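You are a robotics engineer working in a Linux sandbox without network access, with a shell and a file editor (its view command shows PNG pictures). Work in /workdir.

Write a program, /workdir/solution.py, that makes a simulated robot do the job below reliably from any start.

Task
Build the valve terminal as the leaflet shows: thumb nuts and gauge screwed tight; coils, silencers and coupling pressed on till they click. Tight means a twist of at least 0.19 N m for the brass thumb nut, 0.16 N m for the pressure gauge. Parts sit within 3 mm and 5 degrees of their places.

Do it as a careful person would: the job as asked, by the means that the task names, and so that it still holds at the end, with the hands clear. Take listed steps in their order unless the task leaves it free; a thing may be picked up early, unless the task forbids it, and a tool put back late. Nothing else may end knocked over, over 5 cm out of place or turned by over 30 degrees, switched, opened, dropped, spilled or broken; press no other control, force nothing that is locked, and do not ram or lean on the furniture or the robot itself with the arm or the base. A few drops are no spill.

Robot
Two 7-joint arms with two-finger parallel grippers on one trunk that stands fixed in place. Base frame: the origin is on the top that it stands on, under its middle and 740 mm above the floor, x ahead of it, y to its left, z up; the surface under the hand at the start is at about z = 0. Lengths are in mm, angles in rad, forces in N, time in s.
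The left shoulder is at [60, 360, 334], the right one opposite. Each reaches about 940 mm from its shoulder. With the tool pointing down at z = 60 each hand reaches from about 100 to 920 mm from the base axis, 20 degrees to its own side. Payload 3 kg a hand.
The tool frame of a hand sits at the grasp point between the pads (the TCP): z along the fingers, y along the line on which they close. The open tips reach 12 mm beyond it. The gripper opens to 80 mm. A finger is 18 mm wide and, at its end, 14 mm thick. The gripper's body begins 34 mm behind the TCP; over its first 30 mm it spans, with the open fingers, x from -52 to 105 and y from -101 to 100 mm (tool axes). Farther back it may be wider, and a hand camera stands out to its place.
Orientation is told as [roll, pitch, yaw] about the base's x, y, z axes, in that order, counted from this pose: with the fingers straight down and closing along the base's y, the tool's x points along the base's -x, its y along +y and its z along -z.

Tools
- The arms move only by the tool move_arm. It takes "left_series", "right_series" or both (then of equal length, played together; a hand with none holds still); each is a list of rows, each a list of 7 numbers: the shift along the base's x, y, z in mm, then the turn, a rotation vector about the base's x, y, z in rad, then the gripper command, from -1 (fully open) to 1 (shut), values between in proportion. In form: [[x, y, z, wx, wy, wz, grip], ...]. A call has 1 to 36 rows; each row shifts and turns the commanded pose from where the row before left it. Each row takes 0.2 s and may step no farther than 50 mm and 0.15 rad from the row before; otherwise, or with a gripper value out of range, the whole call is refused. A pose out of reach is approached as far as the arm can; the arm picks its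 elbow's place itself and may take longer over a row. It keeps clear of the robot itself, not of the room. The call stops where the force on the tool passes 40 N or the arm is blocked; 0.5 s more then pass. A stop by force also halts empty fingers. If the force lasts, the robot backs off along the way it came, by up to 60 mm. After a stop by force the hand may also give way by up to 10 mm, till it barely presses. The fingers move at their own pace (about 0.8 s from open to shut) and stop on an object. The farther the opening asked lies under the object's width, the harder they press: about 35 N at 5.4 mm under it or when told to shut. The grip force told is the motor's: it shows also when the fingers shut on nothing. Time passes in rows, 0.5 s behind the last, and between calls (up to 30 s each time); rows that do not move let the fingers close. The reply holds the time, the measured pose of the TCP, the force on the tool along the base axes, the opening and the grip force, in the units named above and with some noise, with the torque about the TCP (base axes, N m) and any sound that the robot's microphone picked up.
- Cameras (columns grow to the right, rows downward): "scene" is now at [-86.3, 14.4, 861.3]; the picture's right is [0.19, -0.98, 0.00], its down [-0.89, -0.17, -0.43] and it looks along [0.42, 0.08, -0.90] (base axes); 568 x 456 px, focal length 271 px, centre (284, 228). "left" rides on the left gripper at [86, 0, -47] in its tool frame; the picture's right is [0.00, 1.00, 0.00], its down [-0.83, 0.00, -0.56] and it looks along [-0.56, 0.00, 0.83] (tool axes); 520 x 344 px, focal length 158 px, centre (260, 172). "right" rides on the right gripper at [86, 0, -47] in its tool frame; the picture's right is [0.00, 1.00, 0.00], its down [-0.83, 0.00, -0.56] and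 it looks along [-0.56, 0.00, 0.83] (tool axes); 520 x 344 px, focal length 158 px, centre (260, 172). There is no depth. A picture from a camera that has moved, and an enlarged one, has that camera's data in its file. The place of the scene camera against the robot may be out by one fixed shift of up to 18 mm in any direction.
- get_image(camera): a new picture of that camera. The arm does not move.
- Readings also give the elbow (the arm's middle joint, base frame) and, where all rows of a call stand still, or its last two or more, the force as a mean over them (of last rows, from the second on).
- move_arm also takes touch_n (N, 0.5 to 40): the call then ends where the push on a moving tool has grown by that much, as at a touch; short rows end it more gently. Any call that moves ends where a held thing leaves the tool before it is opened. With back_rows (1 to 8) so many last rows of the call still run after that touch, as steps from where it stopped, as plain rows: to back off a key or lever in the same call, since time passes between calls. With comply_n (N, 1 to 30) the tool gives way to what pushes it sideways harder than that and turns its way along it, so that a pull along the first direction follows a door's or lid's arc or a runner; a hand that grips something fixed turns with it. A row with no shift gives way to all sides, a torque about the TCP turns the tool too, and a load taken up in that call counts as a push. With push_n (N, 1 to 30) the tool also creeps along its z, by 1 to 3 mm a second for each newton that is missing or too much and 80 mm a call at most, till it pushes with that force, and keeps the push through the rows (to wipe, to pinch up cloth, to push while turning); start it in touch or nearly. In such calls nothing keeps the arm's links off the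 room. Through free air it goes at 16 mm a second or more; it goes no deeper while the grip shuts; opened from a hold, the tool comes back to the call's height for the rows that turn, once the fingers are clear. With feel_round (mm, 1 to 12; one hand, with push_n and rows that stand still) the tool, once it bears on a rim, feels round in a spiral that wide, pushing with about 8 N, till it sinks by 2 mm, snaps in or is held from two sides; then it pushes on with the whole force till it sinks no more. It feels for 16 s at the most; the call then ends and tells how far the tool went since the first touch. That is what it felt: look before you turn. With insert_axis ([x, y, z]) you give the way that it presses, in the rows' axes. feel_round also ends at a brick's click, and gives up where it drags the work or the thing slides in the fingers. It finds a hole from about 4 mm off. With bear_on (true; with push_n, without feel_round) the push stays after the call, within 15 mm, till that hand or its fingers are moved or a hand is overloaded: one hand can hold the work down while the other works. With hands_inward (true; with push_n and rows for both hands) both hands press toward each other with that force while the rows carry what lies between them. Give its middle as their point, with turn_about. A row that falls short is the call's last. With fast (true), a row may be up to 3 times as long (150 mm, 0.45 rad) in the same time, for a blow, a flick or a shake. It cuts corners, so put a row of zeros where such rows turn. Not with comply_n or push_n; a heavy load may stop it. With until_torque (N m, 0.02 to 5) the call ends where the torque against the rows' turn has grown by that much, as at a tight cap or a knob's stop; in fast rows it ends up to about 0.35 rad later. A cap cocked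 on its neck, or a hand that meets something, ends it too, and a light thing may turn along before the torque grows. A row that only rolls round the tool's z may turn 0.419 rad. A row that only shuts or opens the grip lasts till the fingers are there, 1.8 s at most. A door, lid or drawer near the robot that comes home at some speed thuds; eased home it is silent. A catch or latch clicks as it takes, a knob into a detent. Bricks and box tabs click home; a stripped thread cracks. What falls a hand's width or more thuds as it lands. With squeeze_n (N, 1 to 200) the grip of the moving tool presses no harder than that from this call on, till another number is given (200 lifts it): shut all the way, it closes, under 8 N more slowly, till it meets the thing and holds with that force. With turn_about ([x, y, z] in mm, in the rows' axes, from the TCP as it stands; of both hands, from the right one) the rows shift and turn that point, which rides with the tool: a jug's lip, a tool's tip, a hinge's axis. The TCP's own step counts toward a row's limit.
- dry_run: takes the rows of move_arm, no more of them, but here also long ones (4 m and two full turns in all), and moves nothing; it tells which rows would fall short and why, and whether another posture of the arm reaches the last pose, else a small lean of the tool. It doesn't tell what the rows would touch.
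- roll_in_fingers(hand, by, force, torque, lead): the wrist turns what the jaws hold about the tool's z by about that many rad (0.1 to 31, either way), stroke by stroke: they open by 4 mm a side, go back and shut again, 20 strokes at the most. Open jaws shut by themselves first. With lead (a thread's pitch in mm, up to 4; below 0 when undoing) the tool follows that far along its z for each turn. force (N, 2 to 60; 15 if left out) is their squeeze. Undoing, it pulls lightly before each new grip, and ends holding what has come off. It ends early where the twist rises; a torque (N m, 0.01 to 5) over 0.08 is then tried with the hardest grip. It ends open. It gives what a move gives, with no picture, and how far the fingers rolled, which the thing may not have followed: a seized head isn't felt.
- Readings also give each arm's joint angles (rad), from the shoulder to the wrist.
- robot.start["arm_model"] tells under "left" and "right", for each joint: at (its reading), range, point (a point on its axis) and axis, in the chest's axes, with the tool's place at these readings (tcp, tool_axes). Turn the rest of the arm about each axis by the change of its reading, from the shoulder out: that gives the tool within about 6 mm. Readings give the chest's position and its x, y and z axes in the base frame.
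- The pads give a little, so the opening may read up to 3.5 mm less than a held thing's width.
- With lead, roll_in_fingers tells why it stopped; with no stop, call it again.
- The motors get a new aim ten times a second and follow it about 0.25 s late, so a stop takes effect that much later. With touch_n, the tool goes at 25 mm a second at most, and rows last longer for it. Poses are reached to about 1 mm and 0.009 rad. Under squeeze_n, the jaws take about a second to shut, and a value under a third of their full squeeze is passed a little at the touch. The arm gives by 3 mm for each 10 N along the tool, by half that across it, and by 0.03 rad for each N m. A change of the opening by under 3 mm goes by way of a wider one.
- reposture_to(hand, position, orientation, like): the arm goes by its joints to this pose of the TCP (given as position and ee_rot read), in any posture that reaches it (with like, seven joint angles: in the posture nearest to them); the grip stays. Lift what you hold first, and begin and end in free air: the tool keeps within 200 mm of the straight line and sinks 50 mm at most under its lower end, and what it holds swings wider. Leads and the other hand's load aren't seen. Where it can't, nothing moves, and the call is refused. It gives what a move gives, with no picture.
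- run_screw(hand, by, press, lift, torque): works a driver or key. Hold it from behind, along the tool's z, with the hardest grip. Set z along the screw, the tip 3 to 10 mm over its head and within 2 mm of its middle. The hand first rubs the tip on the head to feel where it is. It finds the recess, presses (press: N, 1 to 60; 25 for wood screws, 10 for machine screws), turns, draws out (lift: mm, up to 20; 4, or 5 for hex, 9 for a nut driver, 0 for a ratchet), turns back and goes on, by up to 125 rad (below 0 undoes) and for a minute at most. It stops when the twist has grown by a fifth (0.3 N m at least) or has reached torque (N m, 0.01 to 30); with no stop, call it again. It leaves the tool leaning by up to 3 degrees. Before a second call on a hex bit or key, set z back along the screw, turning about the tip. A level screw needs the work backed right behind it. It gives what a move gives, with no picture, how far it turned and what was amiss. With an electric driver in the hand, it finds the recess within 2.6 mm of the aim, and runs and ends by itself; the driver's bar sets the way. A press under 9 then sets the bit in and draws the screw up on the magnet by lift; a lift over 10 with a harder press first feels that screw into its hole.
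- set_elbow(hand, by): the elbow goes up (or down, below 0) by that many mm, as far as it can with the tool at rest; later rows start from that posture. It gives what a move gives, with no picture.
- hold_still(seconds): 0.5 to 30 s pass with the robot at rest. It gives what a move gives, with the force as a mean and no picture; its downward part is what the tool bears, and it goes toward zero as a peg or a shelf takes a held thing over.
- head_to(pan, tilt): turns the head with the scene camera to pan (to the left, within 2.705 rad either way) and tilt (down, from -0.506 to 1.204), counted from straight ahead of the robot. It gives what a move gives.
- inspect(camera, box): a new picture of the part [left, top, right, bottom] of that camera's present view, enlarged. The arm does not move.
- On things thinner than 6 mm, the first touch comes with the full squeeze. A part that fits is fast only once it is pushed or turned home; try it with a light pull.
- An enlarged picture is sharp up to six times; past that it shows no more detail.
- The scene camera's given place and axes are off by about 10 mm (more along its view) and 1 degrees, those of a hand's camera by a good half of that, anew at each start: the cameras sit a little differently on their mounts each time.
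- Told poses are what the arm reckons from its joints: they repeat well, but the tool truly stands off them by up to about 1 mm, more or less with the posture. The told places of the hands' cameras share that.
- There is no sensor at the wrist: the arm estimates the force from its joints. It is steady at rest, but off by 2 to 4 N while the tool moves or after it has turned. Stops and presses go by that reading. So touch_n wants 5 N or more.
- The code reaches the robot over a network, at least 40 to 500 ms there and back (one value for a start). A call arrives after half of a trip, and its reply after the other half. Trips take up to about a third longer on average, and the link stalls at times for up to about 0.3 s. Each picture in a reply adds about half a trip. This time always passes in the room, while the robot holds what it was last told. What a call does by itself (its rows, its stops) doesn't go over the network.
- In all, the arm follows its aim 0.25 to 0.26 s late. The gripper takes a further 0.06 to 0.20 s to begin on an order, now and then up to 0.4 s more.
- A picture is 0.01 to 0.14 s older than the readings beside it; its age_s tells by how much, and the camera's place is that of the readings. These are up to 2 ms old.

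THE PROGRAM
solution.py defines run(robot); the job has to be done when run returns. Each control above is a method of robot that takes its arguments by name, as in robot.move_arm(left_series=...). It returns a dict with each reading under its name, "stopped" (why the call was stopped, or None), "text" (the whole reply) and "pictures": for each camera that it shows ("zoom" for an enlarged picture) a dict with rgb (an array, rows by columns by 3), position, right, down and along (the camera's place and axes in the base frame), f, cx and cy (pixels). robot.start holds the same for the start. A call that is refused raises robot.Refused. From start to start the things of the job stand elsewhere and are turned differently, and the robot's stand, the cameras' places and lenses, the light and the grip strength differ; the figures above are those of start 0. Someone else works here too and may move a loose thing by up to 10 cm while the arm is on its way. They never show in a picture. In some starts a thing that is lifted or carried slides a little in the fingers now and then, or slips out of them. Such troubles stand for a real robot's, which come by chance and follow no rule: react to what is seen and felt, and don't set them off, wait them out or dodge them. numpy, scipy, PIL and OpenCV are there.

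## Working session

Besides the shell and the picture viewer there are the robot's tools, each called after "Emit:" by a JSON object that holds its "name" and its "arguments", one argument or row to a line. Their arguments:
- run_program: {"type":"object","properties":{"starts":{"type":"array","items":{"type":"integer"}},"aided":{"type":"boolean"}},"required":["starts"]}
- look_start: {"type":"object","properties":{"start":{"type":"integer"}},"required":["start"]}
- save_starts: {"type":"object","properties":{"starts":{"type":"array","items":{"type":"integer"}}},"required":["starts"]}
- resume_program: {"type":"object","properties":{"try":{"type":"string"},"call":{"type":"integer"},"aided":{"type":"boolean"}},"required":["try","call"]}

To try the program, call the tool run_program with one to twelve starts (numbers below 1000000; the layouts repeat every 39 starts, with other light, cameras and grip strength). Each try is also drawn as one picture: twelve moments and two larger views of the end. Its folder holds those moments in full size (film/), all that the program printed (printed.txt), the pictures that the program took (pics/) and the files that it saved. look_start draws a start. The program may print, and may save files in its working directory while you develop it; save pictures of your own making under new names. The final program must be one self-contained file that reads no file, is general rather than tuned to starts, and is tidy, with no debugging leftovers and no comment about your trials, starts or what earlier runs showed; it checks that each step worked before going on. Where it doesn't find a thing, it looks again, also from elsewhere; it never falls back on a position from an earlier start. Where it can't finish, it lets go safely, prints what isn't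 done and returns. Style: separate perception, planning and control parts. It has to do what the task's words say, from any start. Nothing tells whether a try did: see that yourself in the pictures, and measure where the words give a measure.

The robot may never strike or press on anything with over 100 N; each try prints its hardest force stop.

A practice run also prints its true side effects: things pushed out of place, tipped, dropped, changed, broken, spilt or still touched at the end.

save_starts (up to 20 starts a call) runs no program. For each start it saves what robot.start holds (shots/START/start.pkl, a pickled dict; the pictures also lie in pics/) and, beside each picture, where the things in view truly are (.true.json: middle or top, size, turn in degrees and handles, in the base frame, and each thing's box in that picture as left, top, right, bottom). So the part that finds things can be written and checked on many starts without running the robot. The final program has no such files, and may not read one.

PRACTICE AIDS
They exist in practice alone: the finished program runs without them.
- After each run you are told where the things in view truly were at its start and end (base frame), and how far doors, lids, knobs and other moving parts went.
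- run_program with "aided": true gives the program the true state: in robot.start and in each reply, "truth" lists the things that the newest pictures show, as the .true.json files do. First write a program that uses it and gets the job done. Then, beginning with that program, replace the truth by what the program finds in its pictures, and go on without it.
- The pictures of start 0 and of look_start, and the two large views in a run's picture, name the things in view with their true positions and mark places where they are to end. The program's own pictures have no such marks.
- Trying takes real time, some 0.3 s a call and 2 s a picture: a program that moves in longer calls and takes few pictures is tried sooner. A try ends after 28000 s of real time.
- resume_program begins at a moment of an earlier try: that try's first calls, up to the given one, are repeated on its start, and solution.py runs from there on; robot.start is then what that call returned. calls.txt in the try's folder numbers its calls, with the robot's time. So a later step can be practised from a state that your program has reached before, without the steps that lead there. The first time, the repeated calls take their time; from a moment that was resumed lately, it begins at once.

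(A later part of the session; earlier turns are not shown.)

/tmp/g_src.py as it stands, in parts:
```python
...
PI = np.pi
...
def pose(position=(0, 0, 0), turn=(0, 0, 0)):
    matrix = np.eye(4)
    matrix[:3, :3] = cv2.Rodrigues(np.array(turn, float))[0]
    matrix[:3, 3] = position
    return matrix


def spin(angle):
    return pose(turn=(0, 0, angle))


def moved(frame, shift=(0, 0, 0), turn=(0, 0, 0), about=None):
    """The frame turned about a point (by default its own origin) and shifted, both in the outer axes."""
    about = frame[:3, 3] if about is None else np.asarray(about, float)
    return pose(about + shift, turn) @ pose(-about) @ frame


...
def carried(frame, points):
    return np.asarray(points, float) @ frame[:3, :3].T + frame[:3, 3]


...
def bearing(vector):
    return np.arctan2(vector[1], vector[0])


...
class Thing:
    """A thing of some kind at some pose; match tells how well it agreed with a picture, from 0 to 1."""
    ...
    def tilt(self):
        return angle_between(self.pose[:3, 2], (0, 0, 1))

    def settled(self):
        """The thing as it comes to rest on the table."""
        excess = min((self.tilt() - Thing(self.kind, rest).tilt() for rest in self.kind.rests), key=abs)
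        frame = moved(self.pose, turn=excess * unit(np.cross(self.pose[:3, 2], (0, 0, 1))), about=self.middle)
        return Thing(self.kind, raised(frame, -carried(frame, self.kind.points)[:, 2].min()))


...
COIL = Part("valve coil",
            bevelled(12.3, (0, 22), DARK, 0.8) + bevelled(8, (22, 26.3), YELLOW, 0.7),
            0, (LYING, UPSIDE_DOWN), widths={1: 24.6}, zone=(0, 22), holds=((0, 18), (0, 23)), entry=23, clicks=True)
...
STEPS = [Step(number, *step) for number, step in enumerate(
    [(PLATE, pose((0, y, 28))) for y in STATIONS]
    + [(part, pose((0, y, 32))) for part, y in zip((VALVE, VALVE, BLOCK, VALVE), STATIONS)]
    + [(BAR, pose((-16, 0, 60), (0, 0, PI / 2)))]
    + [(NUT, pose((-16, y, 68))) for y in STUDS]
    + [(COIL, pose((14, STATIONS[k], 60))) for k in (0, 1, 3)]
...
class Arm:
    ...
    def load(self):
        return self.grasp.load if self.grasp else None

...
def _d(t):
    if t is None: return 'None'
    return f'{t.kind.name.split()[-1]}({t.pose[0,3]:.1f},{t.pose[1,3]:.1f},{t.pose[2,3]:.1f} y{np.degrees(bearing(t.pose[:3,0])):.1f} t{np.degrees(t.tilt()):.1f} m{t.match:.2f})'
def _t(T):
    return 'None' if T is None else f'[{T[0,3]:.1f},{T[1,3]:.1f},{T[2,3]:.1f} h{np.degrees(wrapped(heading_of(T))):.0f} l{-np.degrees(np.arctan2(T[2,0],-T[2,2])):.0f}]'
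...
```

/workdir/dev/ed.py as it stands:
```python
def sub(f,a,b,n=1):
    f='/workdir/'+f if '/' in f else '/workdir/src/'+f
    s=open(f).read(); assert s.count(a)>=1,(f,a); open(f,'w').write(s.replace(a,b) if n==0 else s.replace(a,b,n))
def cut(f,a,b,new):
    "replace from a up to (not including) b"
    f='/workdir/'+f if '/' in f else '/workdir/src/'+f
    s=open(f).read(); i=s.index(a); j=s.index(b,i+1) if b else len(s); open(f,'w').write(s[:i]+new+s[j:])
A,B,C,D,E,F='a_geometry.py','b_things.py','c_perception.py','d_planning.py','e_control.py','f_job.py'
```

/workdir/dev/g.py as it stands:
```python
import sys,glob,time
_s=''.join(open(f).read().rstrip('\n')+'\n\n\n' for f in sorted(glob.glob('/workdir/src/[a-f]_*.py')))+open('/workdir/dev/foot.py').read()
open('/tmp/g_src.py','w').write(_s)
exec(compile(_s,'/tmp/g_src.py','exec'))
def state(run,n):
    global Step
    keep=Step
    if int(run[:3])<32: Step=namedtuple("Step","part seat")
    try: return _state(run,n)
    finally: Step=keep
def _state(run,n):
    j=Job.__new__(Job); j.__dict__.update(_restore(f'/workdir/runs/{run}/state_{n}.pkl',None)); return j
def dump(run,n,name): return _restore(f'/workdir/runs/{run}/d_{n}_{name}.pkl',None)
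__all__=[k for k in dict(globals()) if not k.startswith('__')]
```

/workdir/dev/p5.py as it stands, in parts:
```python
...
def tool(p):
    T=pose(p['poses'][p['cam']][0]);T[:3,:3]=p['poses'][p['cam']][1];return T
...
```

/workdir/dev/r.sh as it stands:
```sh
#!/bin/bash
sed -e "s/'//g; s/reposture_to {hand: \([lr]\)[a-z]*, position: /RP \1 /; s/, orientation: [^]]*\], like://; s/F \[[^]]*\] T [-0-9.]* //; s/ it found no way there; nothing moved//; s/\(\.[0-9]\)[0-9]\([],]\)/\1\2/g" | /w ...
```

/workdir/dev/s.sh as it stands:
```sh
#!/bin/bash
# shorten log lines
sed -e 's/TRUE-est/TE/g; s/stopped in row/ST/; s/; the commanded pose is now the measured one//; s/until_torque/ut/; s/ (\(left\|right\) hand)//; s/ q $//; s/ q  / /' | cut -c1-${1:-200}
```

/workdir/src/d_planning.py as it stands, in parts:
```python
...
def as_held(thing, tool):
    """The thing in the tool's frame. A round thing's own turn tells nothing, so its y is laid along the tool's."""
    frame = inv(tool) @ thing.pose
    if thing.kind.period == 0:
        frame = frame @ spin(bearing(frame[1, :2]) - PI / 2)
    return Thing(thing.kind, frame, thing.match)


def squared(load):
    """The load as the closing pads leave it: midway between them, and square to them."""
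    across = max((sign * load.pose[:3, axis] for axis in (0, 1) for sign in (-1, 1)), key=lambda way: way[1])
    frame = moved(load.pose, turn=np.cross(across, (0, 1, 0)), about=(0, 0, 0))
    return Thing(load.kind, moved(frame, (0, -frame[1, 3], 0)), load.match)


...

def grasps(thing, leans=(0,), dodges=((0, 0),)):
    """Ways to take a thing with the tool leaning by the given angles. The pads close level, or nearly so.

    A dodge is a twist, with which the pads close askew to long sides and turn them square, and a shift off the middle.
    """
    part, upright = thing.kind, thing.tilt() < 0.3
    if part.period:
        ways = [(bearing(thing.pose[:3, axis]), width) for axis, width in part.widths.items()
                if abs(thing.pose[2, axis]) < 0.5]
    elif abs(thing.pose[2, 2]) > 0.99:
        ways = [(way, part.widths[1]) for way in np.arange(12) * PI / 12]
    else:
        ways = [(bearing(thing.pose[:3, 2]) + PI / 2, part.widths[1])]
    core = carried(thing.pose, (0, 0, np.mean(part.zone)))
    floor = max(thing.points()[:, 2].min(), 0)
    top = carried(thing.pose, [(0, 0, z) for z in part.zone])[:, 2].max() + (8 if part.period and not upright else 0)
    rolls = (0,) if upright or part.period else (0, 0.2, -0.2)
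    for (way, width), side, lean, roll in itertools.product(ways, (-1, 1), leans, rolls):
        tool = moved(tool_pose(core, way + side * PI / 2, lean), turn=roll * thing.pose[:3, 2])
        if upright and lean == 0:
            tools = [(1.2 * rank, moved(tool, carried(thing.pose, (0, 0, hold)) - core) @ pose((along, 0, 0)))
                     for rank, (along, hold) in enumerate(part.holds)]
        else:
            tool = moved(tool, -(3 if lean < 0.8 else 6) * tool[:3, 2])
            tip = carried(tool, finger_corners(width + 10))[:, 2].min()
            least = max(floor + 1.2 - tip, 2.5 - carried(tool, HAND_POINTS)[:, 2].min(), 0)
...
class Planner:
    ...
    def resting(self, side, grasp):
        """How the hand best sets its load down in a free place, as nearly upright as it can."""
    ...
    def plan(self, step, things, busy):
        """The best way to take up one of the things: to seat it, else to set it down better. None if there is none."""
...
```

```bash
cd /workdir/dev && cat > /tmp/e.py <<'E'
from ed import *
sub(D,'''    frame = inv(tool) @ thing.pose
    if thing.kind.period == 0:
        frame = frame @ spin(bearing(frame[1, :2]) - PI / 2)
''','''    frame = inv(tool) @ thing.pose
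    if thing.kind.period == 0:
        frame = frame @ spin(bearing(frame[0 if abs(frame[1, 2]) > 0.7 else 1, :2]) - PI / 2)
''')
sub(D,'''A round thing's own turn tells nothing, so its y is laid along the tool's."""''','''A round thing's own turn tells nothing, so it is laid square to the tool."""''')
sub(D,'''for axis in (0, 1) for sign in (-1, 1)), key=lambda way: way[1])''','''for axis in range(3) for sign in (-1, 1)), key=lambda way: way[1])''')
sub(D,'''moved(frame, (0, -frame[1, 3], 0)), load.match)''','''moved(frame, (0, -carried(frame, load.kind.middle)[1], 0)), load.match)''')
sub(D,'''    part, upright = thing.kind, thing.tilt() < 0.3
    if part.period:
        ways = [(bearing(thing.pose[:3, axis]), width) for axis, width in part.widths.items()
                if abs(thing.pose[2, axis]) < 0.5]
    elif abs(thing.pose[2, 2]) > 0.99:
        ways = [(way, part.widths[1]) for way in np.arange(12) * PI / 12]
    else:
        ways = [(bearing(thing.pose[:3, 2]) + PI / 2, part.widths[1])]
    core = carried(thing.pose, (0, 0, np.mean(part.zone)))
''','''    part, upright = thing.kind, thing.tilt() < 0.3
''')
sub(D,'''    for (way, width), side, lean, roll in itertools.product(ways, (-1, 1), leans, rolls):''','''    for (core, way, width), side, lean, roll in itertools.product(pinches(thing), (-1, 1), leans, rolls):''')
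sub(D,'''def grasps(thing, leans''','''def pinches(thing):
    """Where the pads can close on a thing: on which point, along which bearing, and to which width."""
    part = thing.kind
    core, axis = carried(thing.pose, (0, 0, np.mean(part.zone))), thing.pose[:3, 2]
    if part.period:
        return [(core, bearing(thing.pose[:3, k]), width) for k, width in part.widths.items()
                if abs(thing.pose[2, k]) < 0.5]
    if abs(axis[2]) > 0.99:
        return [(core, way, part.widths[1]) for way in np.arange(12) * PI / 12]
    by_its_ends = [(thing.middle, bearing(axis), part.size[2])] if abs(axis[2]) < 0.15 else []
    return [(core, bearing(axis) + PI / 2, part.widths[1])] + by_its_ends


def grasps(thing, leans''')
E
PYTHONPATH=. python /tmp/e.py; cat > t80.py <<'E'
from g import *
j=state('036_start49',596)
c=[t for t in j.bench.loose if t.kind is COIL]
print([_d(t) for t in c], c[0].pose[:3,2], carried(inv(j.bench.frame),c[0].middle))
p=j.planner.plan(STEPS[13],c,'right')
if p:
    print(_d(p.grasp.load), _d(squared(p.grasp.load)))
    r=j.planner.resting(p.side,p.grasp); print(r.cost,_t(r.tool)); th=Thing(COIL,r.tool@p.grasp.load.pose).settled(); print(_d(th))
    j.bench.loose.remove(c[0]); j.bench.loose.append(th); j.planner.detours.append(COIL)
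    j.planner.plan(STEPS[13],[th],'right')
E
export OMP_NUM_THREADS=1 OPENBLAS_NUM_THREADS=1; python t80.py
```

```text
['coil(416.6,-236.2,12.3 y-81.7 t90.0 m0.91)'] [ 0.145 -0.99   0.   ] [63.142 51.551 12.302]
plan: valve coil of 1: right cost 37.7 coil(416.6,-236.2,12.3 y-81.7 t90.0 m0.91) [419.9,-249.0,16.0 h8 l-29] w26.299999999999997 o44.3 c9.0 cpu2.4
coil(-0.5,13.2,4.0 y90.0 t90.0 m0.91) coil(-0.5,13.1,4.0 y0.0 t90.0 m0.91)
10.256839436747013 [588.7,-593.8,16.6 h-45 l-0]
coil(598.3,-584.8,12.3 y-18.4 t90.0 m1.00)
plan: valve coil of 1: right cost 12.9 coil(598.3,-584.8,12.3 y-18.4 t90.0 m1.00) [587.5,-596.6,23.4 h-135 l-56] w24.6 o42.6 c0.0 cpu11.4
```

```bash
cd /workdir && grep -n "^==" runs/036_start51/out.txt | sed -n 9,16p; awk '/^== put_on 9/,/^== put_on 11/' runs/036_start51/out.txt | grep -v "dry ok\|inspect\|reposture" | sed -e 's/ q \[[^]]*\]//' | cut -c1-175 | sed -n '18,125p'
```

```text
414:== put_on 8 clamp bar call 319 t453
460:== put_on 9 thumb nut call 351 t501
489:== screw 10 thumb nut call 372 t526
520:== put_on 10 thumb nut call 400 t602
559:== screw 11 thumb nut call 430 t648
606:== screw 11 thumb nut call 474 t755
629:== screw 11 thumb nut call 494 t783
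648:== put_on 11 valve coil call 510 t806
fit_load: nut(-0.1,0.0,15.2 y-180.0 t179.8 m1.00) -> nut(-0.2,0.0,15.1 y180.0 t179.8 m0.94) TRUE-est [ 0.8 -0.2  0.2] y94.0 t0 
  #368 t521  {right: 4, touch_n: 8} [338.4, -92.0, 100.0] [0.0, 0.003, 1.18] F [-0.1, -1.0, 1.2] T -0.06 o 24.1 q 
  #369 t523  {right: 9, push_n: 8, comply_n: 3} [338.5, -92.6, 89.2] [0.0, 0.002, 1.18] F [1.5, -1.3, 4.2] T 0.04 o 24.0
  #370 t525  {right: 1} [338.5, -92.5, 89.1] [0.0, 0.002, 1.18] F [-1.3, -2.1, -0.3] T 0.05 o 37.9 q 
  #371 t526  {right: 3} [337.5, -93.6, 112.9] [0.0, 0.002, 1.18] F [-1.2, 0.8, -1.2] T -0.15 o 37.9 q 
fit_seated: nut(338.1,-91.5,68.0 y-0.1 t0.0 m1.00) -> nut(338.0,-91.6,74.0 y-0.1 t0.1 m0.96) TRUE-est [ 0.9 -0.5  5.5] y93.0 t0 
== screw 10 thumb nut call 372 t526
stroke: right [338.1,-91.5,83.5 h-155 l0] o32.5 a4.4 c2.0 
  #374 t531  {right: 18} [337.9, -92.3, 113.3] [0.004, 0.002, -2.707] F [-0.4, 1.4, -2.9] T -0.04 o 31.9
  #375 t532  {right: 1} [337.6, -92.5, 104.9] [0.004, 0.0, -2.712] F [0.8, -1.4, 0.0] T 0.04 o 31.9 q 
  #376 t534  {right: 5, touch_n: 8} [337.2, -93.0, 88.7] [0.004, 0.002, -2.712] F [-1.7, 1.2, 0.8] T -0.01 o 31.9 q 
  #377 t535  {right: 1, touch_n: 8} [337.3, -91.3, 88.8] [0.004, 0.002, -2.712] F [0.9, 0.5, -1.2] T -0.05 o 31.9 q 
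  #378 t536  {right: 1, touch_n: 8} [337.2, -91.3, 88.9] [0.004, 0.002, -2.712] F [-0.3, -0.3, -0.6] T 0.0 o 31.9 q 
  #379 t536  {right: 1, touch_n: 8} [337.5, -92.4, 88.7] [0.004, 0.002, -2.712] F [0.7, -0.6, 0.4] T -0.03 o 31.9 q 
  #380 t538  {right: 4} [337.5, -92.4, 88.7] [0.005, 0.002, -2.712] F [0.5, -0.6, 0.0] T -0.01 o 23.8 q 
  #381 t541  {right: 11} [339.5, -92.3, 87.6] [0.004, -0.001, -0.833] F [0.9, -2.4, 3.4] T -0.05 o 23.7
  #382 t546  {right: 14} [337.2, -92.4, 88.3] [0.0, 0.0, -2.707] F [-0.6, -2.5, 2.2] T -0.03 o 24.1
  #383 t549  {right: 11} [340.1, -93.0, 87.1] [0.005, -0.002, -0.84] F [6.7, -8.6, 3.8] T 0.05 o 24.1
  #384 t553  {right: 14} [338.0, -92.2, 87.2] [0.0, -0.003, -2.711] F [-0.2, 0.6, 1.0] T -0.11 o 23.8
  #385 t556  {right: 11} [339.5, -92.5, 86.4] [0.005, 0.0, -0.832] F [1.4, -1.8, 4.3] T -0.04 o 23.7
  #386 t561  {right: 14} [337.9, -92.2, 86.2] [0.002, -0.004, -2.71] F [-2.0, -0.4, 1.5] T -0.05 o 24.1
  #387 t564  {right: 11} [338.8, -91.2, 85.4] [0.005, -0.002, -0.829] F [2.4, 3.7, 3.6] T -0.09 o 23.7
  #388 t568  {right: 14} [338.0, -92.2, 86.1] [0.002, 0.0, -2.709] F [-1.7, 0.5, 2.1] T 0.09 o 24.1
  #389 t571  {right: 11} [339.4, -92.3, 84.8] [0.003, -0.005, -0.837] F [2.8, 0.9, 1.3] T -0.09 o 24.1
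  #390 t576  {right: 14} [337.4, -92.6, 84.6] [0.0, 0.0, -2.709] F [0.1, 0.1, 1.8] T -0.04 o 23.8
  #391 t578  {right: 11} [339.6, -92.3, 83.6] [0.007, 0.0, -0.833] F [4.3, -0.8, 1.7] T -0.12 o 23.7
  #392 t583  {right: 14} [337.7, -92.3, 84.8] [0.0, -0.003, -2.705] F [-0.3, 0.8, 2.2] T 0.03 o 24.1
  #393 t586  {right: 11} [339.2, -92.2, 83.6] [0.003, 0.0, -0.833] F [4.8, -0.9, 2.6] T -0.1 o 24.0
  #394 t591  {right: 14} [337.6, -92.3, 83.7] [0.004, -0.002, -2.707] F [0.5, -2.1, 0.9] T -0.06 o 24.1
  #395 t594  {right: 11} [339.6, -92.6, 82.3] [0.003, -0.004, -0.834] F [3.0, 0.0, 5.3] T -0.06 o 24.0
  #396 t599  {right: 14} [337.6, -92.2, 83.2] [0.001, 0.002, -2.709] F [0.2, -1.9, 1.8] T -0.16 o 23.8
  #397 t600  {right: 2} [337.6, -91.4, 83.2] [-0.002, 0.0, 2.957] F [0.0, 2.0, 1.4] T -0.07 o 23.7 q 
  #398 t601  {right: 1} [337.7, -92.6, 82.9] [-0.002, 0.0, 2.962] F [0.3, -2.0, 1.3] T -0.06 o 32.7 q 
  #399 t602  {right: 3} [336.9, -91.9, 113.6] [-0.002, 0.002, 2.962] F [0.6, 0.4, -0.5] T -0.13 o 32.7 q 
fit_seated: nut(338.1,-91.5,68.0 y-0.1 t0.0 m1.00) -> nut(338.5,-91.6,68.7 y-0.1 t0.1 m0.91) TRUE-est [ 0.9 -0.5  0.5] y-148.0 t0 
== put_on 10 thumb nut call 400 t602
  #406 t613  {right: 1} [197.2, -740.9, 220.4] [0.007, 0.0, 1.569] F [-0.8, -1.4, 2.2] T -0.02 o 80.0 q 
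take_stock: coupling(341.0,-675.0,-0.0 y140.5 t0.0 m0.92) nut(55.1,-485.7,0.0 y111.0 t0.0 m0.94) cpu0.7
plan: thumb nut of 1: right cost 10.9 nut(55.1,-485.7,0.0 y111.0 t0.0 m0.94) [55.1,-490.7,20.6 h-90 l-56] w24.5 o42.5 c0.0 cpu1.4
  #410 t623  {right: 30} [55.2, -491.3, 122.3] [0.007, 0.983, -1.571] F [-5.1, -4.3, 4.8] T -0.48 o 42.0
take_stock: nut(55.2,-486.7,0.0 y111.0 t0.0 m0.98) 
plan: thumb nut of 1: right cost 10.8 nut(55.2,-486.7,0.0 y111.0 t0.0 m0.98) [55.2,-491.7,20.6 h-90 l-56] w24.5 o42.5 c0.0 cpu0.9
  #412 t626  {right: 4} [55.5, -492.0, 40.7] [0.007, 0.986, -1.568] F [-3.7, -3.6, 6.0] T -0.18 o 42.0 q 
fit_resting: nut(55.2,-486.7,0.0 y111.0 t0.0 m0.98) -> nut(55.3,-486.7,0.0 y107.9 t0.0 m0.93) TRUE-est [-0.3 -0.3  0.5] y-163.0 t0 
fit[fetch]: nut(55.3,-486.7,0.0 y107.9 t0.0 m0.93) -> nut(55.3,-486.7,0.0 y108.6 t0.0 m0.97)  TRUE-est [-0.3 -0.3  0.5] y-163.0 t0
  #414 t627  {right: 1} [55.6, -491.9, 41.1] [0.007, 0.983, -1.567] F [-3.2, -3.8, 5.5] T -0.15 o 42.0 q 
  #415 t629  {right: 6, touch_n: 8} [55.5, -491.7, 20.4] [0.007, 0.983, -1.567] F [-0.6, 0.0, -1.0] T -0.01 o 42.0 q 
  #416 t630  {right: 1} [55.6, -491.6, 20.3] [0.007, 0.983, -1.567] F [-0.6, 1.6, -1.2] T 0.01 o 23.6 q 
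  #417 t632  {right: 5} [55.5, -491.3, 122.6] [0.007, 0.981, -1.569] F [-0.2, -0.6, -1.7] T -0.2 o 23.6 q 
  #421 t638  {right: 1} [343.0, -307.5, 122.0] [-0.003, 0.983, 0.002] F [1.5, 0.5, -3.0] T -0.2 o 23.4 q 
  #422 t639  {right: 1} [343.2, -307.5, 117.4] [-0.003, 0.983, 0.002] F [2.1, 1.1, -3.2] T -0.2 o 23.4 q 
fit_load: nut(-14.2,0.0,15.4 y-180.0 t123.7 m1.00) -> nut(-13.6,0.1,16.4 y-180.0 t123.7 m1.00) TRUE-est [ 0.9 -0.5 -1.5] y-74.0 t4 
  #424 t640  {right: 4, touch_n: 8} [343.6, -307.3, 105.7] [-0.003, 0.983, 0.002] F [-1.2, -0.3, 1.2] T 0.0 o 23.4 q 
  #425 t641  {right: 1, touch_n: 8} [343.6, -307.4, 105.7] [-0.002, 0.983, -0.007] F [0.9, 0.7, -1.1] T 0.07 o 23.4 q 
  #426 t644  {right: 9, push_n: 8, comply_n: 3} [343.8, -307.5, 95.5] [-0.001, 0.981, 0.002] F [-2.5, 1.6, 4.8] T 0.28 o 23.4
  #427 t646  {right: 5, push_n: 8, comply_n: 3} [343.8, -307.5, 95.5] [-0.001, 0.981, 0.002] F [-1.3, 0.4, 9.1] T 0.19 o 23.4 q 
  #428 t647  {right: 1} [343.8, -307.5, 95.5] [-0.002, 0.979, 0.002] F [0.1, 0.6, -0.6] T 0.21 o 38.4 q 
  #429 t648  {right: 3} [343.1, -307.4, 118.1] [-0.002, 0.978, 0.002] F [0.1, -0.8, -1.1] T 0.07 o 38.4 q 
fit_seated: nut(337.9,-307.5,68.0 y-0.1 t0.0 m1.00) -> nut(338.1,-307.4,75.8 y-0.1 t0.0 m1.00) TRUE-est [ 1.1 -0.5  5.5] y-74.0 t0 
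== screw 11 thumb nut call 430 t648
stroke: left [338.2,-308.2,83.5 h25 l0] o32.5 a4.4 c2.6 
  #440 t670  {left: 1} [339.0, -309.6, 114.2] [0.002, 0.005, 0.433] F [2.0, -1.3, 0.5] T 0.29 o 32.9 q 
  #441 t671  {left: 1} [338.7, -308.5, 105.0] [0.003, 0.005, 0.433] F [1.4, -0.6, 1.0] T 0.28 o 32.9 q 
  #442 t672  {left: 4, touch_n: 8} [338.1, -309.2, 88.8] [0.002, 0.005, 0.433] F [0.4, -1.4, 1.3] T 0.07 o 32.9 q 
  #443 t673  {left: 1, touch_n: 8} [338.6, -309.1, 89.1] [0.002, 0.005, 0.433] F [-0.2, 0.1, -0.1] T -0.08 o 32.9 q 
  #444 t674  {left: 1, touch_n: 8} [338.6, -309.1, 89.1] [0.002, 0.005, 0.433] F [-0.1, -0.2, 0.2] T 0.0 o 32.9 q 
  #445 t675  {left: 1, touch_n: 8} [338.6, -309.1, 89.1] [0.002, 0.005, 0.433] F [0.2, -0.1, 0.1] T -0.02 o 32.9 q 
  #446 t677  {left: 4} [338.4, -308.2, 89.1] [0.003, 0.005, 0.433] F [-0.8, 2.5, 0.4] T 0.04 o 23.7 q 
  #447 t680  {left: 11} [338.8, -308.3, 88.5] [-0.003, 0.007, 2.313] F [2.4, -1.4, 3.2] T 0.33 o 23.7
  #448 t684  {left: 14} [338.2, -308.2, 88.3] [0.004, 0.009, 0.436] F [-0.7, 1.7, -0.6] T -0.14 o 23.8
  #449 t687  {left: 11} [338.9, -308.3, 87.5] [-0.002, 0.009, 2.312] F [5.3, -3.1, 2.4] T 0.28 o 23.8
  #450 t691  {left: 14} [338.5, -308.3, 87.8] [0.0, 0.005, 0.436] F [-2.1, 2.2, -0.9] T 0.05 o 24.0
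  #451 t694  {left: 11} [338.8, -308.2, 87.1] [-0.002, 0.009, 2.311] F [3.1, -2.0, 3.4] T 0.13 o 24.0
  #452 t698  {left: 14} [338.5, -307.9, 87.0] [0.0, 0.007, 0.436] F [-1.0, 1.2, -1.3] T -0.02 o 23.6
  #453 t701  {left: 11} [338.6, -308.0, 86.3] [-0.001, 0.007, 2.316] F [1.9, 0.6, 1.5] T 0.19 o 23.6
  #454 t706  {left: 14} [338.4, -308.1, 86.6] [0.001, 0.009, 0.436] F [-1.5, 2.0, -0.8] T -0.01 o 24.1
  #455 t709  {left: 11} [338.7, -308.2, 85.9] [-0.002, 0.005, 2.309] F [1.7, -2.6, 3.1] T 0.41 o 24.1
  #456 t713  {left: 14} [338.1, -308.2, 86.3] [-0.004, 0.007, 0.433] F [-1.0, 1.3, 0.1] T 0.02 o 23.6
  #457 t716  {left: 11} [338.9, -308.4, 85.4] [-0.004, 0.007, 2.314] F [2.1, 0.0, 2.6] T 0.45 o 23.6
  #458 t720  {left: 14} [338.2, -308.2, 85.1] [-0.001, 0.008, 0.431] F [-1.1, 1.5, 0.1] T -0.04 o 24.0
  #459 t723  {left: 11} [339.0, -308.3, 84.6] [-0.004, 0.007, 2.316] F [4.6, -1.8, 2.2] T 0.37 o 23.8
  #460 t727  {left: 14} [338.8, -307.8, 84.4] [-0.002, 0.009, 0.431] F [-0.5, 0.5, 0.8] T -0.16 o 23.8
  #461 t730  {left: 11} [338.6, -307.8, 83.5] [-0.002, 0.007, 2.315] F [1.2, 3.5, 3.1] T 0.07 o 23.8
  #462 t734  {left: 14} [337.7, -308.4, 83.0] [0.0, 0.004, 0.433] F [0.6, 1.2, 0.1] T 0.13 o 23.6
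  #463 t737  {left: 11} [338.9, -308.3, 83.7] [-0.002, 0.005, 2.321] F [2.9, -0.3, 2.4] T 0.33 o 23.7
  #464 t742  {left: 14} [338.4, -308.2, 82.9] [0.003, 0.007, 0.429] F [-1.6, 3.0, 1.5] T -0.03 o 24.0
  #465 t743  {left: 4} [339.3, -308.4, 83.1] [0.0, 0.005, -0.808] F [3.4, -1.6, 1.5] T 0.09 o 23.7 q 
  #466 t746  {left: 7} [338.4, -308.0, 83.1] [-0.002, 0.005, 0.431] F [-1.4, 4.0, 2.5] T -0.13 o 24.0 q 
  #467 t747  {left: 6, until_torque: 0.19} [338.2, -308.1, 83.1] [0.002, 0.005, 0.337] F [-0.2, 2.6, 0.4] T 0.04 o 23.7 q  stopped in row 4 (left hand): the torque grew by the
  #468 t748  {left: 1} [338.0, -308.1, 83.1] [0.002, 0.005, 0.202] F [-0.2, 1.4, 0.2] T 0.46 o 23.6 q 
  #469 t750  {left: 4} [337.4, -308.6, 83.7] [-0.002, -0.002, 0.442] F [-1.7, -1.0, 1.0] T 0.16 o 24.1 q 
  #470 t751  {left: 6, until_torque: 0.19} [337.9, -308.4, 83.7] [0.0, -0.001, 0.408] F [-0.2, -0.6, -1.1] T -0.13 o 24.0 q  stopped in row 3 (left hand): the torque grew by t
  #471 t752  {left: 1} [337.9, -308.2, 83.6] [0.0, -0.002, 0.263] F [-0.1, 1.5, 1.7] T -0.11 o 23.6 q 
  #472 t754  {left: 1} [337.9, -308.2, 83.5] [0.002, -0.002, 0.263] F [-0.1, 0.4, 0.8] T -0.08 o 32.5 q 
  #473 t755  {left: 3} [337.7, -308.1, 113.9] [0.0, -0.002, 0.263] F [0.8, 2.5, -0.6] T -0.12 o 32.5 q 
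fit_seated: nut(338.2,-308.2,68.0 y0.1 t0.0 m1.00) -> nut(337.9,-308.5,67.9 y0.1 t0.0 m0.92) TRUE-est [ 0.8  0.2 -0.5] y-122.0 t0 
== screw 11 thumb nut call 474 t755
stroke: left [338.0,-92.2,83.5 h36 l0] o32.5 a4.4 c1.5 
  #476 t757  {left: 5} [338.2, -91.9, 114.1] [-0.007, -0.001, 0.637] F [-0.6, 1.8, -0.1] T -0.08 o 32.5 q 
  #477 t758  {left: 1} [337.9, -92.5, 100.0] [-0.002, -0.004, 0.637] F [0.1, 0.6, -0.1] T 0.13 o 32.5 q 
  #478 t760  {left: 4, touch_n: 8} [337.9, -92.4, 83.9] [-0.002, -0.003, 0.636] F [-1.2, 0.0, 1.5] T -0.22 o 32.5 q 
  #479 t760  {left: 1, touch_n: 8} [337.8, -92.4, 84.0] [-0.002, -0.003, 0.636] F [0.0, 0.0, -0.1] T 0.02 o 32.5 q 
  #480 t761  {left: 1, touch_n: 8} [337.8, -92.3, 84.0] [-0.002, -0.003, 0.636] F [-0.3, -0.2, 0.1] T 0.04 o 32.5 q 
  #481 t762  {left: 1, touch_n: 8} [337.8, -92.3, 83.9] [-0.002, -0.003, 0.626] F [-0.2, 0.3, -0.2] T -0.05 o 32.5 q 
  #482 t764  {left: 4} [338.0, -92.6, 84.0] [-0.002, -0.004, 0.637] F [1.4, -0.8, -1.0] T 0.02 o 24.0 q 
  #483 t767  {left: 11} [337.9, -91.3, 83.9] [-0.003, 0.0, 2.511] F [3.8, 1.8, 2.9] T 0.24 o 24.0
  #484 t771  {left: 14} [337.9, -92.5, 83.4] [0.0, 0.002, 0.639] F [1.8, -0.3, -1.5] T -0.05 o 23.8
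  #485 t772  {left: 2} [337.2, -91.9, 83.2] [0.001, 0.0, 0.011] F [1.4, -0.2, -0.5] T 0.3 o 24.1 q 
```

```bash
cd /workdir && awk '/^== put_on 15/,/^== put_on 16/' runs/036_start45/out.txt | grep -v "inspect\|^fit\|take_stock" | dev/r.sh 230 | head -90
```

```text
== put_on 15 hose coupling call 708 t1367
plan: hose coupling of 1: left cost 9.3 coupling(217.4,-380.7,0.0 y119.5 t0.0 m0.96) [217.4,-380.7,28.0 h-180 l0] w17 o35.0 c1.7 cpu3.5
  #709 t1374 RP l [431.7, -162.3, 132.5] [0.6, 0.5, 0.2, 1.9, 0.0, 0.6, 1.5]} [431.6, -162.0, 132.7] [-0.045, 0.169, 0.632] o 40.6 q [0.7, 0.5, 0.3, 1.9, 0.1, 0.7, 1.5]
  #710 t1376 RP l [374.7, -231.5, 128.3] [0.6, 0.7, 0.4, 1.6, -0.4, 0.9, 0.6]} [374.6, -231.9, 128.6] [0.028, 0.028, -0.677] o 40.6 q [0.7, 0.7, 0.5, 1.7, -0.4, 0.9, 0.6]
  #711 t1378 RP l [361.0, -288.6, 148.1] [0.6, 0.8, 0.6, 1.4, -0.8, 1.1, -0.1]} [361.5, -288.3, 148.2] [0.216, 0.1, -1.812] o 40.6 q [0.7, 0.9, 0.7, 1.5, -0.9, 1.1, -0.2]
  #712 t1380 RP l [390.4, -334.7, 192.5] [0.7, 1.0, 0.8, 1.2, -1.3, 1.3, -1.0]} [390.5, -334.4, 192.3] [0.136, 0.523, -2.751] o 40.6 q [0.7, 1.0, 0.9, 1.2, -1.3, 1.4, -1.0]
  #713 RP l [217.0, -380.2, 129.9] [0.7, 1.2, 1.1, 1.1, -1.1, 1.3, -1.3]} REFUSED
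  #713 t1383 RP l [301.1, -362.2, 152.0] [0.7, 1.1, 1.0, 1.2, -1.2, 1.3, -1.2]} [301.9, -361.5, 152.8] [0.021, 0.274, -2.972] o 40.6 q [0.7, 1.1, 1.0, 1.2, -1.2, 1.3, -1.2]
  #714 RP l [217.0, -380.2, 129.9] [0.7, 1.2, 1.1, 1.1, -1.1, 1.3, -1.3]} REFUSED
  #714 t1384 RP l [258.0, -372.2, 138.7] [0.7, 1.2, 1.1, 1.1, -1.1, 1.3, -1.2]} [258.6, -372.1, 139.4] [0.002, 0.141, -3.065] o 40.6 q [0.7, 1.2, 1.0, 1.2, -1.1, 1.3, -1.3]
  #715 RP l [217.0, -380.2, 129.9] [0.7, 1.2, 1.1, 1.1, -1.1, 1.3, -1.3]} REFUSED
  #715 t1386 RP l [237.2, -376.4, 133.8] [0.7, 1.2, 1.1, 1.1, -1.1, 1.3, -1.3]} [237.4, -376.2, 133.3] [-0.001, 0.068, -3.101] o 40.6 q [0.7, 1.3, 1.2, 1.2, -1.2, 1.4, -1.3]
  #716 RP l [217.0, -380.2, 129.9] [0.7, 1.2, 1.1, 1.1, -1.1, 1.3, -1.3]} REFUSED
  #716 RP l [217.0, -380.2, 129.9] [0.7, 1.2, 1.1, 1.1, -1.1, 1.3, -1.3]} REFUSED
  #716 RP l [226.7, -378.3, 131.3] [0.7, 1.2, 1.1, 1.1, -1.1, 1.3, -1.3]} REFUSED
  #716 RP l [231.6, -377.4, 132.0] [0.7, 1.2, 1.1, 1.1, -1.1, 1.3, -1.3]} REFUSED
  #716 RP l [234.1, -376.9, 132.4] [0.7, 1.2, 1.1, 1.1, -1.1, 1.3, -1.3]} REFUSED
trying again: the left arm finds no way to [ 217. -381.  130.]
  #716 t1392  {left: 1} [237.5, -376.2, 133.4] [-0.002, 0.068, -3.103] o 34.6
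plan: hose coupling of 1: left cost 11.8 coupling(217.4,-380.7,0.0 y119.5 t0.0 m0.96) [217.4,-380.7,28.0 h150 l0] w17 o35.0 c2.1 cpu3.3
  #717 dry left hand would fall short: row 1, 2, 3, 4, 5 (row 1: the arm would meet the other arm; short by 2.0 mm and 0.052 rad; another posture of the arm reaches the last pose)
  #718 dry ok
  #719 t1398  {left: 8} [222.6, -379.5, 131.1] [-0.002, -0.004, 2.616] o 34.6
plan: hose coupling of 1: left cost 11.5 coupling(218.1,-381.1,0.0 y111.6 t0.0 m0.92) [218.1,-381.1,28.0 h150 l0] w17 o35.0 c1.8 cpu3.0
  #721 t1404  {left: 3} [222.6, -379.4, 131.1] [-0.002, -0.004, 2.616] o 34.6 left hand out of reach, approached as far as the arm can: row 1 (row 1: the arm would meet the other arm; short by 16.0 mm and 0.0 rad)
trying again: the left arm fell short of [ 218. -381.   54.]
  #722 t1404  {left: 1} [222.6, -379.5, 131.1] [-0.002, -0.004, 2.616] o 34.6
plan: hose coupling of 1: left cost 14.5 coupling(218.1,-381.1,0.0 y111.6 t0.0 m0.92) [218.1,-381.1,28.0 h-150 l0] w17 o35.0 c2.8 cpu3.1
  #723 dry left hand would fall short: row 4, 5, 6, 7, 8 (row 4: the arm would meet the other arm; short by 1.0 mm and 0.14 rad; another posture of the arm reaches the last pose)
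  #724 dry left hand would fall short: row 6, 7, 8, 9, 10, 11, 12, 13 (row 6: the arm would meet the other arm; short by 0.0 mm and 0.087 rad; another posture of the arm reaches the last pose)
  #725 dry left hand would fall short: row 8 (row 8: the arm would meet the other arm; short by 14.0 mm and 0.07 rad; another posture of the arm reaches the last pose)
  #726 RP l [219.9, -380.1, 130.3] [0.7, 1.3, 1.1, 1.1, -1.1, 1.3, -1.3]} REFUSED
  #726 RP l [221.1, -379.8, 130.6] [0.7, 1.3, 1.2, 1.1, -1.1, 1.3, -1.6]} REFUSED
  #726 RP l [221.8, -379.6, 130.8] [0.7, 1.3, 1.2, 1.1, -1.1, 1.3, -1.7]} REFUSED
  #726 t1411 RP l [222.2, -379.6, 130.9] [0.7, 1.3, 1.2, 1.1, -1.1, 1.3, -1.8]} [221.6, -379.4, 131.1] [-0.002, -0.003, 2.681] o 34.6 q [0.7, 1.3, 1.2, 1.2, -1.1, 1.3, -1.8]
  #727 RP l [221.8, -379.6, 130.8] [0.7, 1.3, 1.2, 1.1, -1.1, 1.3, -1.7]} REFUSED
  #727 RP l [217.7, -380.6, 129.9] [0.7, 1.2, 1.1, 1.1, -1.1, 1.3, -0.8]} REFUSED
  #727 RP l [219.8, -380.0, 130.8] [0.7, 1.2, 1.1, 1.1, -1.1, 1.3, -1.3]} REFUSED
  #727 RP l [220.9, -379.7, 131.3] [0.7, 1.2, 1.1, 1.1, -1.1, 1.3, -1.5]} REFUSED
  #727 RP l [221.4, -379.6, 131.5] [0.7, 1.2, 1.1, 1.1, -1.1, 1.3, -1.7]} REFUSED
trying again: the left arm finds no way to [ 218. -381.  130.]
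  #727 t1417  {left: 1} [221.7, -379.4, 131.0] [-0.002, -0.003, 2.679] o 34.6
plan: hose coupling of 1: right cost 15.9 coupling(218.1,-381.1,0.0 y111.6 t0.0 m0.92) [218.8,-381.7,31.9 h135 l17] w17 o35.0 c0.0 cpu3.0
  #728 t1423 RP l [544.8, -213.5, 314.3] [0.2, 0.7, 0.9, 1.4, -1.1, 1.1, -1.0]} [544.1, -214.3, 314.5] [0.304, 0.347, -2.433] o 34.6 q [0.2, 0.8, 1.0, 1.4, -1.1, 1.2, -1.0]
  #729 t1426 RP l [707.0, 118.7, 465.7] [-0.2, 0.2, 0.8, 1.7, -1.0, 1.0, -0.2]} [706.5, 118.3, 465.5] [0.853, 0.147, -1.203] o 34.6 q [-0.2, 0.2, 0.8, 1.7, -1.1, 1.0, -0.3]
  #730 t1428 RP l [634.1, 465.6, 598.9] [-0.7, -0.3, 0.6, 2.0, -1.0, 0.8, 0.5]} [633.1, 465.4, 598.6] [1.1, -0.552, -0.307] o 34.6 q [-0.7, -0.3, 0.6, 2.0, -1.1, 0.9, 0.5]
  #731 t1431 RP l [206.0, 866.0, 444.7] [-1.6, -0.3, 0.4, 2.2, -0.4, 0.9, 0.2]} [206.8, 865.7, 445.3] [0.5, -0.279, 1.115] o 34.6 q [-1.6, -0.3, 0.4, 2.2, -0.5, 1.0, 0.2]
  #732 t1434 RP l [-232.8, 698.1, 324.5] [-2.6, -0.3, 0.3, 2.4, 0.1, 1.0, -0.0]} [-231.8, 698.9, 324.4] [0.003, 0.009, 2.302] o 34.6 q [-2.5, -0.3, 0.2, 2.4, 0.1, 1.0, -0.0]
trying again: the right arm finds no way to [ 219. -382.  134.]
  #733 t1436  {right: 1} [-232.2, -698.2, 324.3] [-0.005, 0.007, -2.307] o 34.6
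plan: hose coupling of 1: right cost 18.0 coupling(218.1,-381.1,0.0 y111.6 t0.0 m0.92) [222.1,-383.4,32.8 h-30 l-50] w17 o35.0 c1.6 cpu2.7
  #734 t1441 RP r [156.7, -663.3, 197.2] [-1.6, -0.2, 0.3, 2.6, 0.1, 1.1, -0.0]} [158.2, -662.9, 196.6] [0.024, 0.447, -1.402] o 34.6 q [-1.6, -0.2, 0.3, 2.6, 0.1, 1.2, 0.0]
  #735 t1444 RP r [222.1, -383.3, 134.8] [-0.7, -0.1, 0.4, 2.8, 0.2, 1.2, 0.0]} [222.0, -383.4, 135.0] [0.003, 0.883, -0.524] o 34.6 q [-0.8, -0.1, 0.5, 2.9, 0.2, 1.3, 0.0]
  #736 dry ok
  #737 t1445  {right: 1} [222.1, -383.4, 135.1] [0.002, 0.883, -0.524] o 34.6
plan: hose coupling of 1: right cost 17.8 coupling(218.4,-380.3,0.0 y117.0 t0.0 m1.00) [222.4,-382.6,32.8 h-30 l-50] w17 o35.0 c1.6 cpu3.1
  #739 t1451  {right: 3} [222.3, -382.8, 55.6] [-0.004, 0.878, -0.5] o 34.6
  #741 t1453  {right: 1} [222.1, -382.7, 55.9] [-0.004, 0.874, -0.5] o 34.6
  #742 t1455  {right: 6, touch_n: 8} [222.7, -382.7, 33.1] [-0.004, 0.874, -0.5] o 34.6
  #743 t1456  {right: 1, touch_n: 8} [222.5, -382.7, 32.9] [-0.003, 0.874, -0.529] o 34.6
  #744 t1457  {right: 1} [222.5, -382.7, 32.8] [-0.003, 0.874, -0.529] o 15.7
  #745 t1459  {right: 5} [222.2, -383.0, 134.6] [-0.003, 0.874, -0.529] o 15.7
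  #746 t1463 RP r [321.1, -274.5, 134.3] [-0.6, -0.3, 0.8, 2.8, 0.7, 0.9, -0.8]} [321.2, -274.0, 134.2] [0.386, 0.174, 0.4] o 15.7 q [-0.6, -0.4, 0.9, 2.9, 0.8, 0.9, -0.9]
  #747 t1465 RP r [348.6, -178.4, 139.5] [-0.5, -0.5, 1.2, 2.8, 1.2, 0.6, -1.7]} [348.5, -178.4, 139.5] [-0.051, -0.187, 1.379] o 15.7 q [-0.5, -0.5, 1.2, 2.9, 1.2, 0.6, -1.7]
  #748 t1467 RP r [323.7, -137.1, 137.0] [-0.3, -0.7, 1.7, 2.9, 1.8, 0.2, -2.6]} [323.8, -137.0, 137.0] [-0.431, 0.2, 2.223] o 15.7 q [-0.4, -0.8, 1.7, 2.9, 1.8, 0.3, -2.6]
  #749 t1469 RP r [281.1, -169.3, 134.9] [-0.2, -0.9, 2.1, 2.9, 2.3, -0.0, -3.5]} [280.9, -169.3, 134.9] [-0.002, 0.874, 3.134] o 15.7 q [-0.2, -1.0, 2.1, 2.9, 2.2, -0.0, -3.3]
trying again: the right arm finds no way to [ 281. -169.  135.]
  #750 t1472  {right: 1} [280.9, -169.2, 134.9] [-0.002, 0.874, 3.136] o 15.7
  #751 t1475 RP r [283.4, -96.5, 111.9] [-0.3, -0.7, 1.8, 2.8, 1.6, 0.2, -2.8]} [283.7, -96.7, 111.6] [-0.206, 0.407, 2.798] o 15.7 q [-0.4, -0.7, 1.9, 2.9, 1.7, 0.3, -2.9]
  #752 t1477 RP r [307.7, -78.6, 123.4] [-0.4, -0.5, 1.5, 2.7, 1.1, 0.5, -2.4]} [307.9, -79.1, 123.6] [-0.117, 0.033, 2.508] o 15.7 q [-0.5, -0.4, 1.6, 2.8, 1.1, 0.5, -2.4]
  #753 t1479 RP r [295.1, -98.1, 182.7] [-0.1, -0.9, 1.5, 2.8, 0.4, 0.7, -1.6]} [294.9, -98.8, 183.0] [-0.059, 0.679, 2.391] o 15.7 q [-0.2, -0.9, 1.5, 2.8, 0.4, 0.7, -1.6]
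  #754 t1480 RP r [281.4, -167.4, 135.6] [-0.1, -1.2, 1.7, 2.9, 0.8, 0.8, -2.0]} [281.4, -167.8, 135.5] [0.253, 0.752, 2.723] o 15.7 q [-0.1, -1.1, 1.8, 2.9, 0.7, 0.8, -2.0]
  #755 dry ok
  #756 t1482  {right: 3} [282.0, -167.2, 136.3] [0.316, 0.745, 2.718] o 15.7
  #757 t1484  {right: 3} [281.1, -167.7, 79.2] [0.174, 0.814, 2.747] o 15.7
  #759 t1486  {right: 4, touch_n: 8} [283.0, -167.5, 66.5] [0.007, 0.873, 2.747] o 15.7
  #760 t1487  {right: 1, touch_n: 8} [282.9, -167.4, 66.6] [0.007, 0.874, 2.756] o 15.7
  #761 t1488  {right: 1, touch_n: 8} [282.9, -167.4, 65.3] [0.007, 0.874, 2.758] o 15.7
  #762 t1489  {right: 1, touch_n: 8} [282.9, -167.5, 66.3] [0.007, 0.873, 2.756] o 15.7
  #763 t1492  {right: 12, push_n: 8, comply_n: 3} [283.2, -168.3, 54.4] [0.0, 0.874, 2.758] o 15.7 q [-0.4, -1.1, 2.3, 2.9, 1.1, 0.2, -1.9]
  #764 t1494  {right: 7, push_n: 8, comply_n: 3} [283.1, -168.2, 53.9] [0.011, 0.877, 2.758] o 15.7
  #765 t1497  {right: 8, push_n: 16, comply_n: 3} [283.0, -168.1, 48.8] [0.014, 0.883, 2.759] o 15.7 heard: snap
  #766 t1498  {right: 1} [283.0, -168.1, 48.8] [0.012, 0.881, 2.759] o 30.7
  #767 t1500  {right: 4} [282.5, -168.1, 124.0] [0.283, 0.787, 2.7] o 30.7
== put_on 16 silencer call 768 t1500
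```

```bash
cd /workdir && awk 'length>120{print FILENAME":"FNR": "$0}' src/*.py; cat dev/ed.py
```

```text
src/c_perception.py:6:     """How much each colour (1 = the table's grey) is pale, dark, yellow, green, red and blue, along a new first axis."""
src/c_perception.py:515:         found, kept = [thing for thing in found if thing.kind is not CLUTTER or distance(thing.middle, shading) > 16], []
src/d_planning.py:18:                                                  (80, -125, 28), (88, -85, 28), (90, -45, 34), (84, 0, 45), (45, 0, 45))]
src/d_planning.py:347:         if lowest(tool, load) < floor or arm.polar(tool)[0] > reach or tool[2, 3] > 650 or min(elbow[2], wrist[2]) < 150:
src/e_control.py:139:         text = self.play([self.aim] * min(int(seconds / 0.2) + 1, 36), push_n=force, insert_axis=[0, 0, -1], **options)["text"]
src/f_job.py:213:             arm.travel(lifted(raised(place.tool, above), load), self.planner.room(), [raised(place.tool, above), place.tool])
def sub(f,a,b,n=1):
    f='/workdir/'+f if '/' in f else '/workdir/src/'+f
    s=open(f).read(); assert s.count(a)>=1,(f,a); open(f,'w').write(s.replace(a,b) if n==0 else s.replace(a,b,n))
def cut(f,a,b,new):
    "replace from a up to (not including) b"
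    f='/workdir/'+f if '/' in f else '/workdir/src/'+f
    s=open(f).read(); i=s.index(a); j=s.index(b,i+1) if b else len(s); open(f,'w').write(s[:i]+new+s[j:])
A,B,C,D,E,F='a_geometry.py','b_things.py','c_perception.py','d_planning.py','e_control.py','f_job.py'
```

```bash
cd /workdir && cat src/a_geometry.py | head -60; sed -n '108,140p;404,425p;519,545p' src/c_perception.py
```

```text
"""Builds the valve terminal as its leaflet shows.

The file goes from geometry and the models of the things, through perception, planning and control, to the job.
Lengths are in mm and angles in rad. A pose is a 4 x 4 matrix, in the robot's base frame unless told otherwise.
"""
import contextlib
import functools
import itertools
from collections import namedtuple

import cv2
import numpy as np
from numpy.linalg import inv, norm
from scipy.optimize import least_squares
from scipy.spatial import KDTree
from scipy.spatial.distance import cdist
from scipy.spatial.transform import Rotation

# ======================================================================================================================
# Geometry
# ======================================================================================================================

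PI = np.pi
CORNERS = np.array(list(itertools.product((-1.0, 1.0), repeat=3)))
PALE, DARK, YELLOW, GREEN, RED, BLUE, ANY = range(7)

# A box, or a cylinder along z, given by its middle and half sizes.
Solid = namedtuple("Solid", "round middle half colour")


def box(xs, ys, zs, colour=PALE):
    spans = np.array([xs, ys, zs], float)
    return Solid(False, spans.mean(1), np.ptp(spans, axis=1) / 2, colour)


def cylinder(radius, zs, colour=PALE, at=(0, 0)):
    return Solid(True, np.array([*at, np.mean(zs)]), np.array([radius, radius, np.ptp(zs) / 2]), colour)


def bevelled(radius, zs, colour, bevel, at=(0, 0)):
    """The two solids of a cylinder whose upper rim is bevelled."""
    return [cylinder(radius, (zs[0], zs[1] - bevel), colour, at), cylinder(radius - bevel, zs, colour, at)]


def disc(radius, z, colour, at=(0, 0)):
    return cylinder(radius, (z - 0.03, z + 0.03), colour, at)


def pose(position=(0, 0, 0), turn=(0, 0, 0)):
    matrix = np.eye(4)
    matrix[:3, :3] = cv2.Rodrigues(np.array(turn, float))[0]
    matrix[:3, 3] = position
    return matrix


def spin(angle):
    return pose(turn=(0, 0, angle))


def moved(frame, shift=(0, 0, 0), turn=(0, 0, 0), about=None):
    found = points + (offsets[4:-4][best[1]] + np.clip(peak, -0.5, 0.5) * step)[:, None] * across
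    faint = (before == behind) | (np.isin(before, (PALE, ANY)) & np.isin(behind, (PALE, ANY)))
    weights = (merit[best] > 0) * np.where(faint, 0.4, 1.0)
    keep = shown[:, count - 3:count + 4].all(1) & ~hidden(carried(frame, points), view.pose[:3, 3], others)
    return Edges(points[keep], unit(np.cross(found - eye, ways))[keep] @ frame[:3, :3].T, weights[keep], grain)


def fit_pose(views, thing, leeway, others=(), axes=np.eye(3), reach=4.0, pivot=None):
    """Refines the pose of a thing until its edges lie on those of the pictures.

    leeway: how far it may be off, as three shifts and three turns along the given axes.
    pivot:  the point in its own frame about which it may be turned, if that is not its middle.
    """
    kind, frame, leeway = thing.kind, thing.pose, np.array(leeway, float)
    change, pivot = np.zeros(6), kind.middle if pivot is None else pivot
    for search in (reach, reach, reach / 2, 1.2, 0.8):
        edges = [find_edges(view, kind, frame, search, others) for view in views]
        points, normals, weights = (np.concatenate([each[k] for each in edges]) for k in range(3))
        if np.count_nonzero(weights) < 10:
            return Thing(kind, thing.pose, 0.0)
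        eyes = np.concatenate([each.normals @ view.pose[:3, 3] for each, view in zip(edges, views)])
        tolerance = max(0.35, max(each.grain for each in edges))
        for scale in np.geomspace(max(search, tolerance), max(search / 4, 0.6 * tolerance), 5):
            placed = carried(frame, points)
            misses = np.sum(normals * placed, 1) - eyes
            slopes = np.c_[normals @ axes, np.cross(placed - carried(frame, pivot), normals) @ axes]
            trust = weights / (1 + (misses / scale) ** 2) ** 2 / tolerance ** 2
            change -= np.linalg.solve(slopes.T * trust @ slopes + np.diag(leeway ** -2),
                                      slopes.T * trust @ misses + change / leeway ** 2)
            frame = moved(thing.pose, axes @ change[:3], axes @ change[3:], carried(thing.pose, pivot))
    return Thing(kind, frame, np.mean((weights > 0) * (1 - ramp(np.abs(misses), tolerance, 2 * tolerance))))



ON_LEVEL = (5, 5, 0.1, 0.002, 0.002, 0.2)  # the leeway of a thing that rests on a known level


def best_fit(views, readings, others, least):
    """Of some readings of a thing, the one whose edges agree best with the views, refined. None if none does well."""
    fits = [fit_pose(views, reading, ON_LEVEL, others) for reading in readings]
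    best = best_first([(fit.match + 0.6 * reading.match, fit) for fit, reading in zip(fits, readings)])[0][1]
    return best if best.match > least else None


def fit_resting(views, thing, others):
    """Refines the pose of a thing that rests on a level, and makes sure which way up it stands."""
    kind, fit = thing.kind, fit_pose(views, thing, ON_LEVEL, others)
    if kind not in UNDERSIDES or abs(thing.pose[2, 2]) < 0.9:
        return fit
    turned = Thing(kind, thing.pose @ moved(pose(), turn=UPSIDE_DOWN, about=kind.middle))
    upright, over = sorted((fit, fit_pose(views, turned, ON_LEVEL, others, reach=6.0)), key=Thing.tilt)
    marks = fit_pose(views, Thing(UNDERSIDES[kind], over.pose), np.divide(ON_LEVEL, 50), others, reach=1.2)
    return over if marks.match > 0.3 and over.match > upright.match - 0.1 else upright


            if thing.match >= 0 and not any(norm(other.middle - thing.middle) < 20 for other in found
                                            if other.kind is thing.kind or (missed and other.match > thing.match)):
                kept.append(thing)
        self.loose = found + kept
        self.seen |= self.in_view(ground, self.spots) & self.in_view(ground, self.spots + (0, 0, 40))
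        for thing in found:
            rail = Thing(RAIL, moved(self.frame, (thing.middle - self.frame[:3, 3]) * (1, 1, 0)))
            if thing.kind is PLATE and abs(thing.pose[2, 3] - RAIL_TOP) < 1 and all(
                    norm(rail.middle - other.middle) > 15 for other in self.keep_out):
                self.keep_out.append(rail)
        return found

    def floors(self, kind, point, slack):
        """The heights at which a thing within some slack of a point may rest: on a level, or loosely on its seat."""
        floors = [RAIL_TOP, 0] if kind is PLATE else [0]
        for thing in self.fixed[:1] + [thing for thing in self.seated if thing.kind.period]:
            body = thing.kind.solids[0]
            top = carried(thing.pose, body.middle + body.half)[2]
            if gaps([body], carried(inv(thing.pose), [(*point[:2], top)]))[0] < 5 + slack * top / 40:
                floors.append(round(top))
        for step in STEPS:
            near = norm((self.frame @ step.seat)[:2, 3] - point[:2]) < 15 + slack
            if step.part is kind and near and not self.on_seat(step):
                floors.append(step.seat[2, 3] + kind.thread + 5 * kind.clicks)
        return list(dict.fromkeys(floors))
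```

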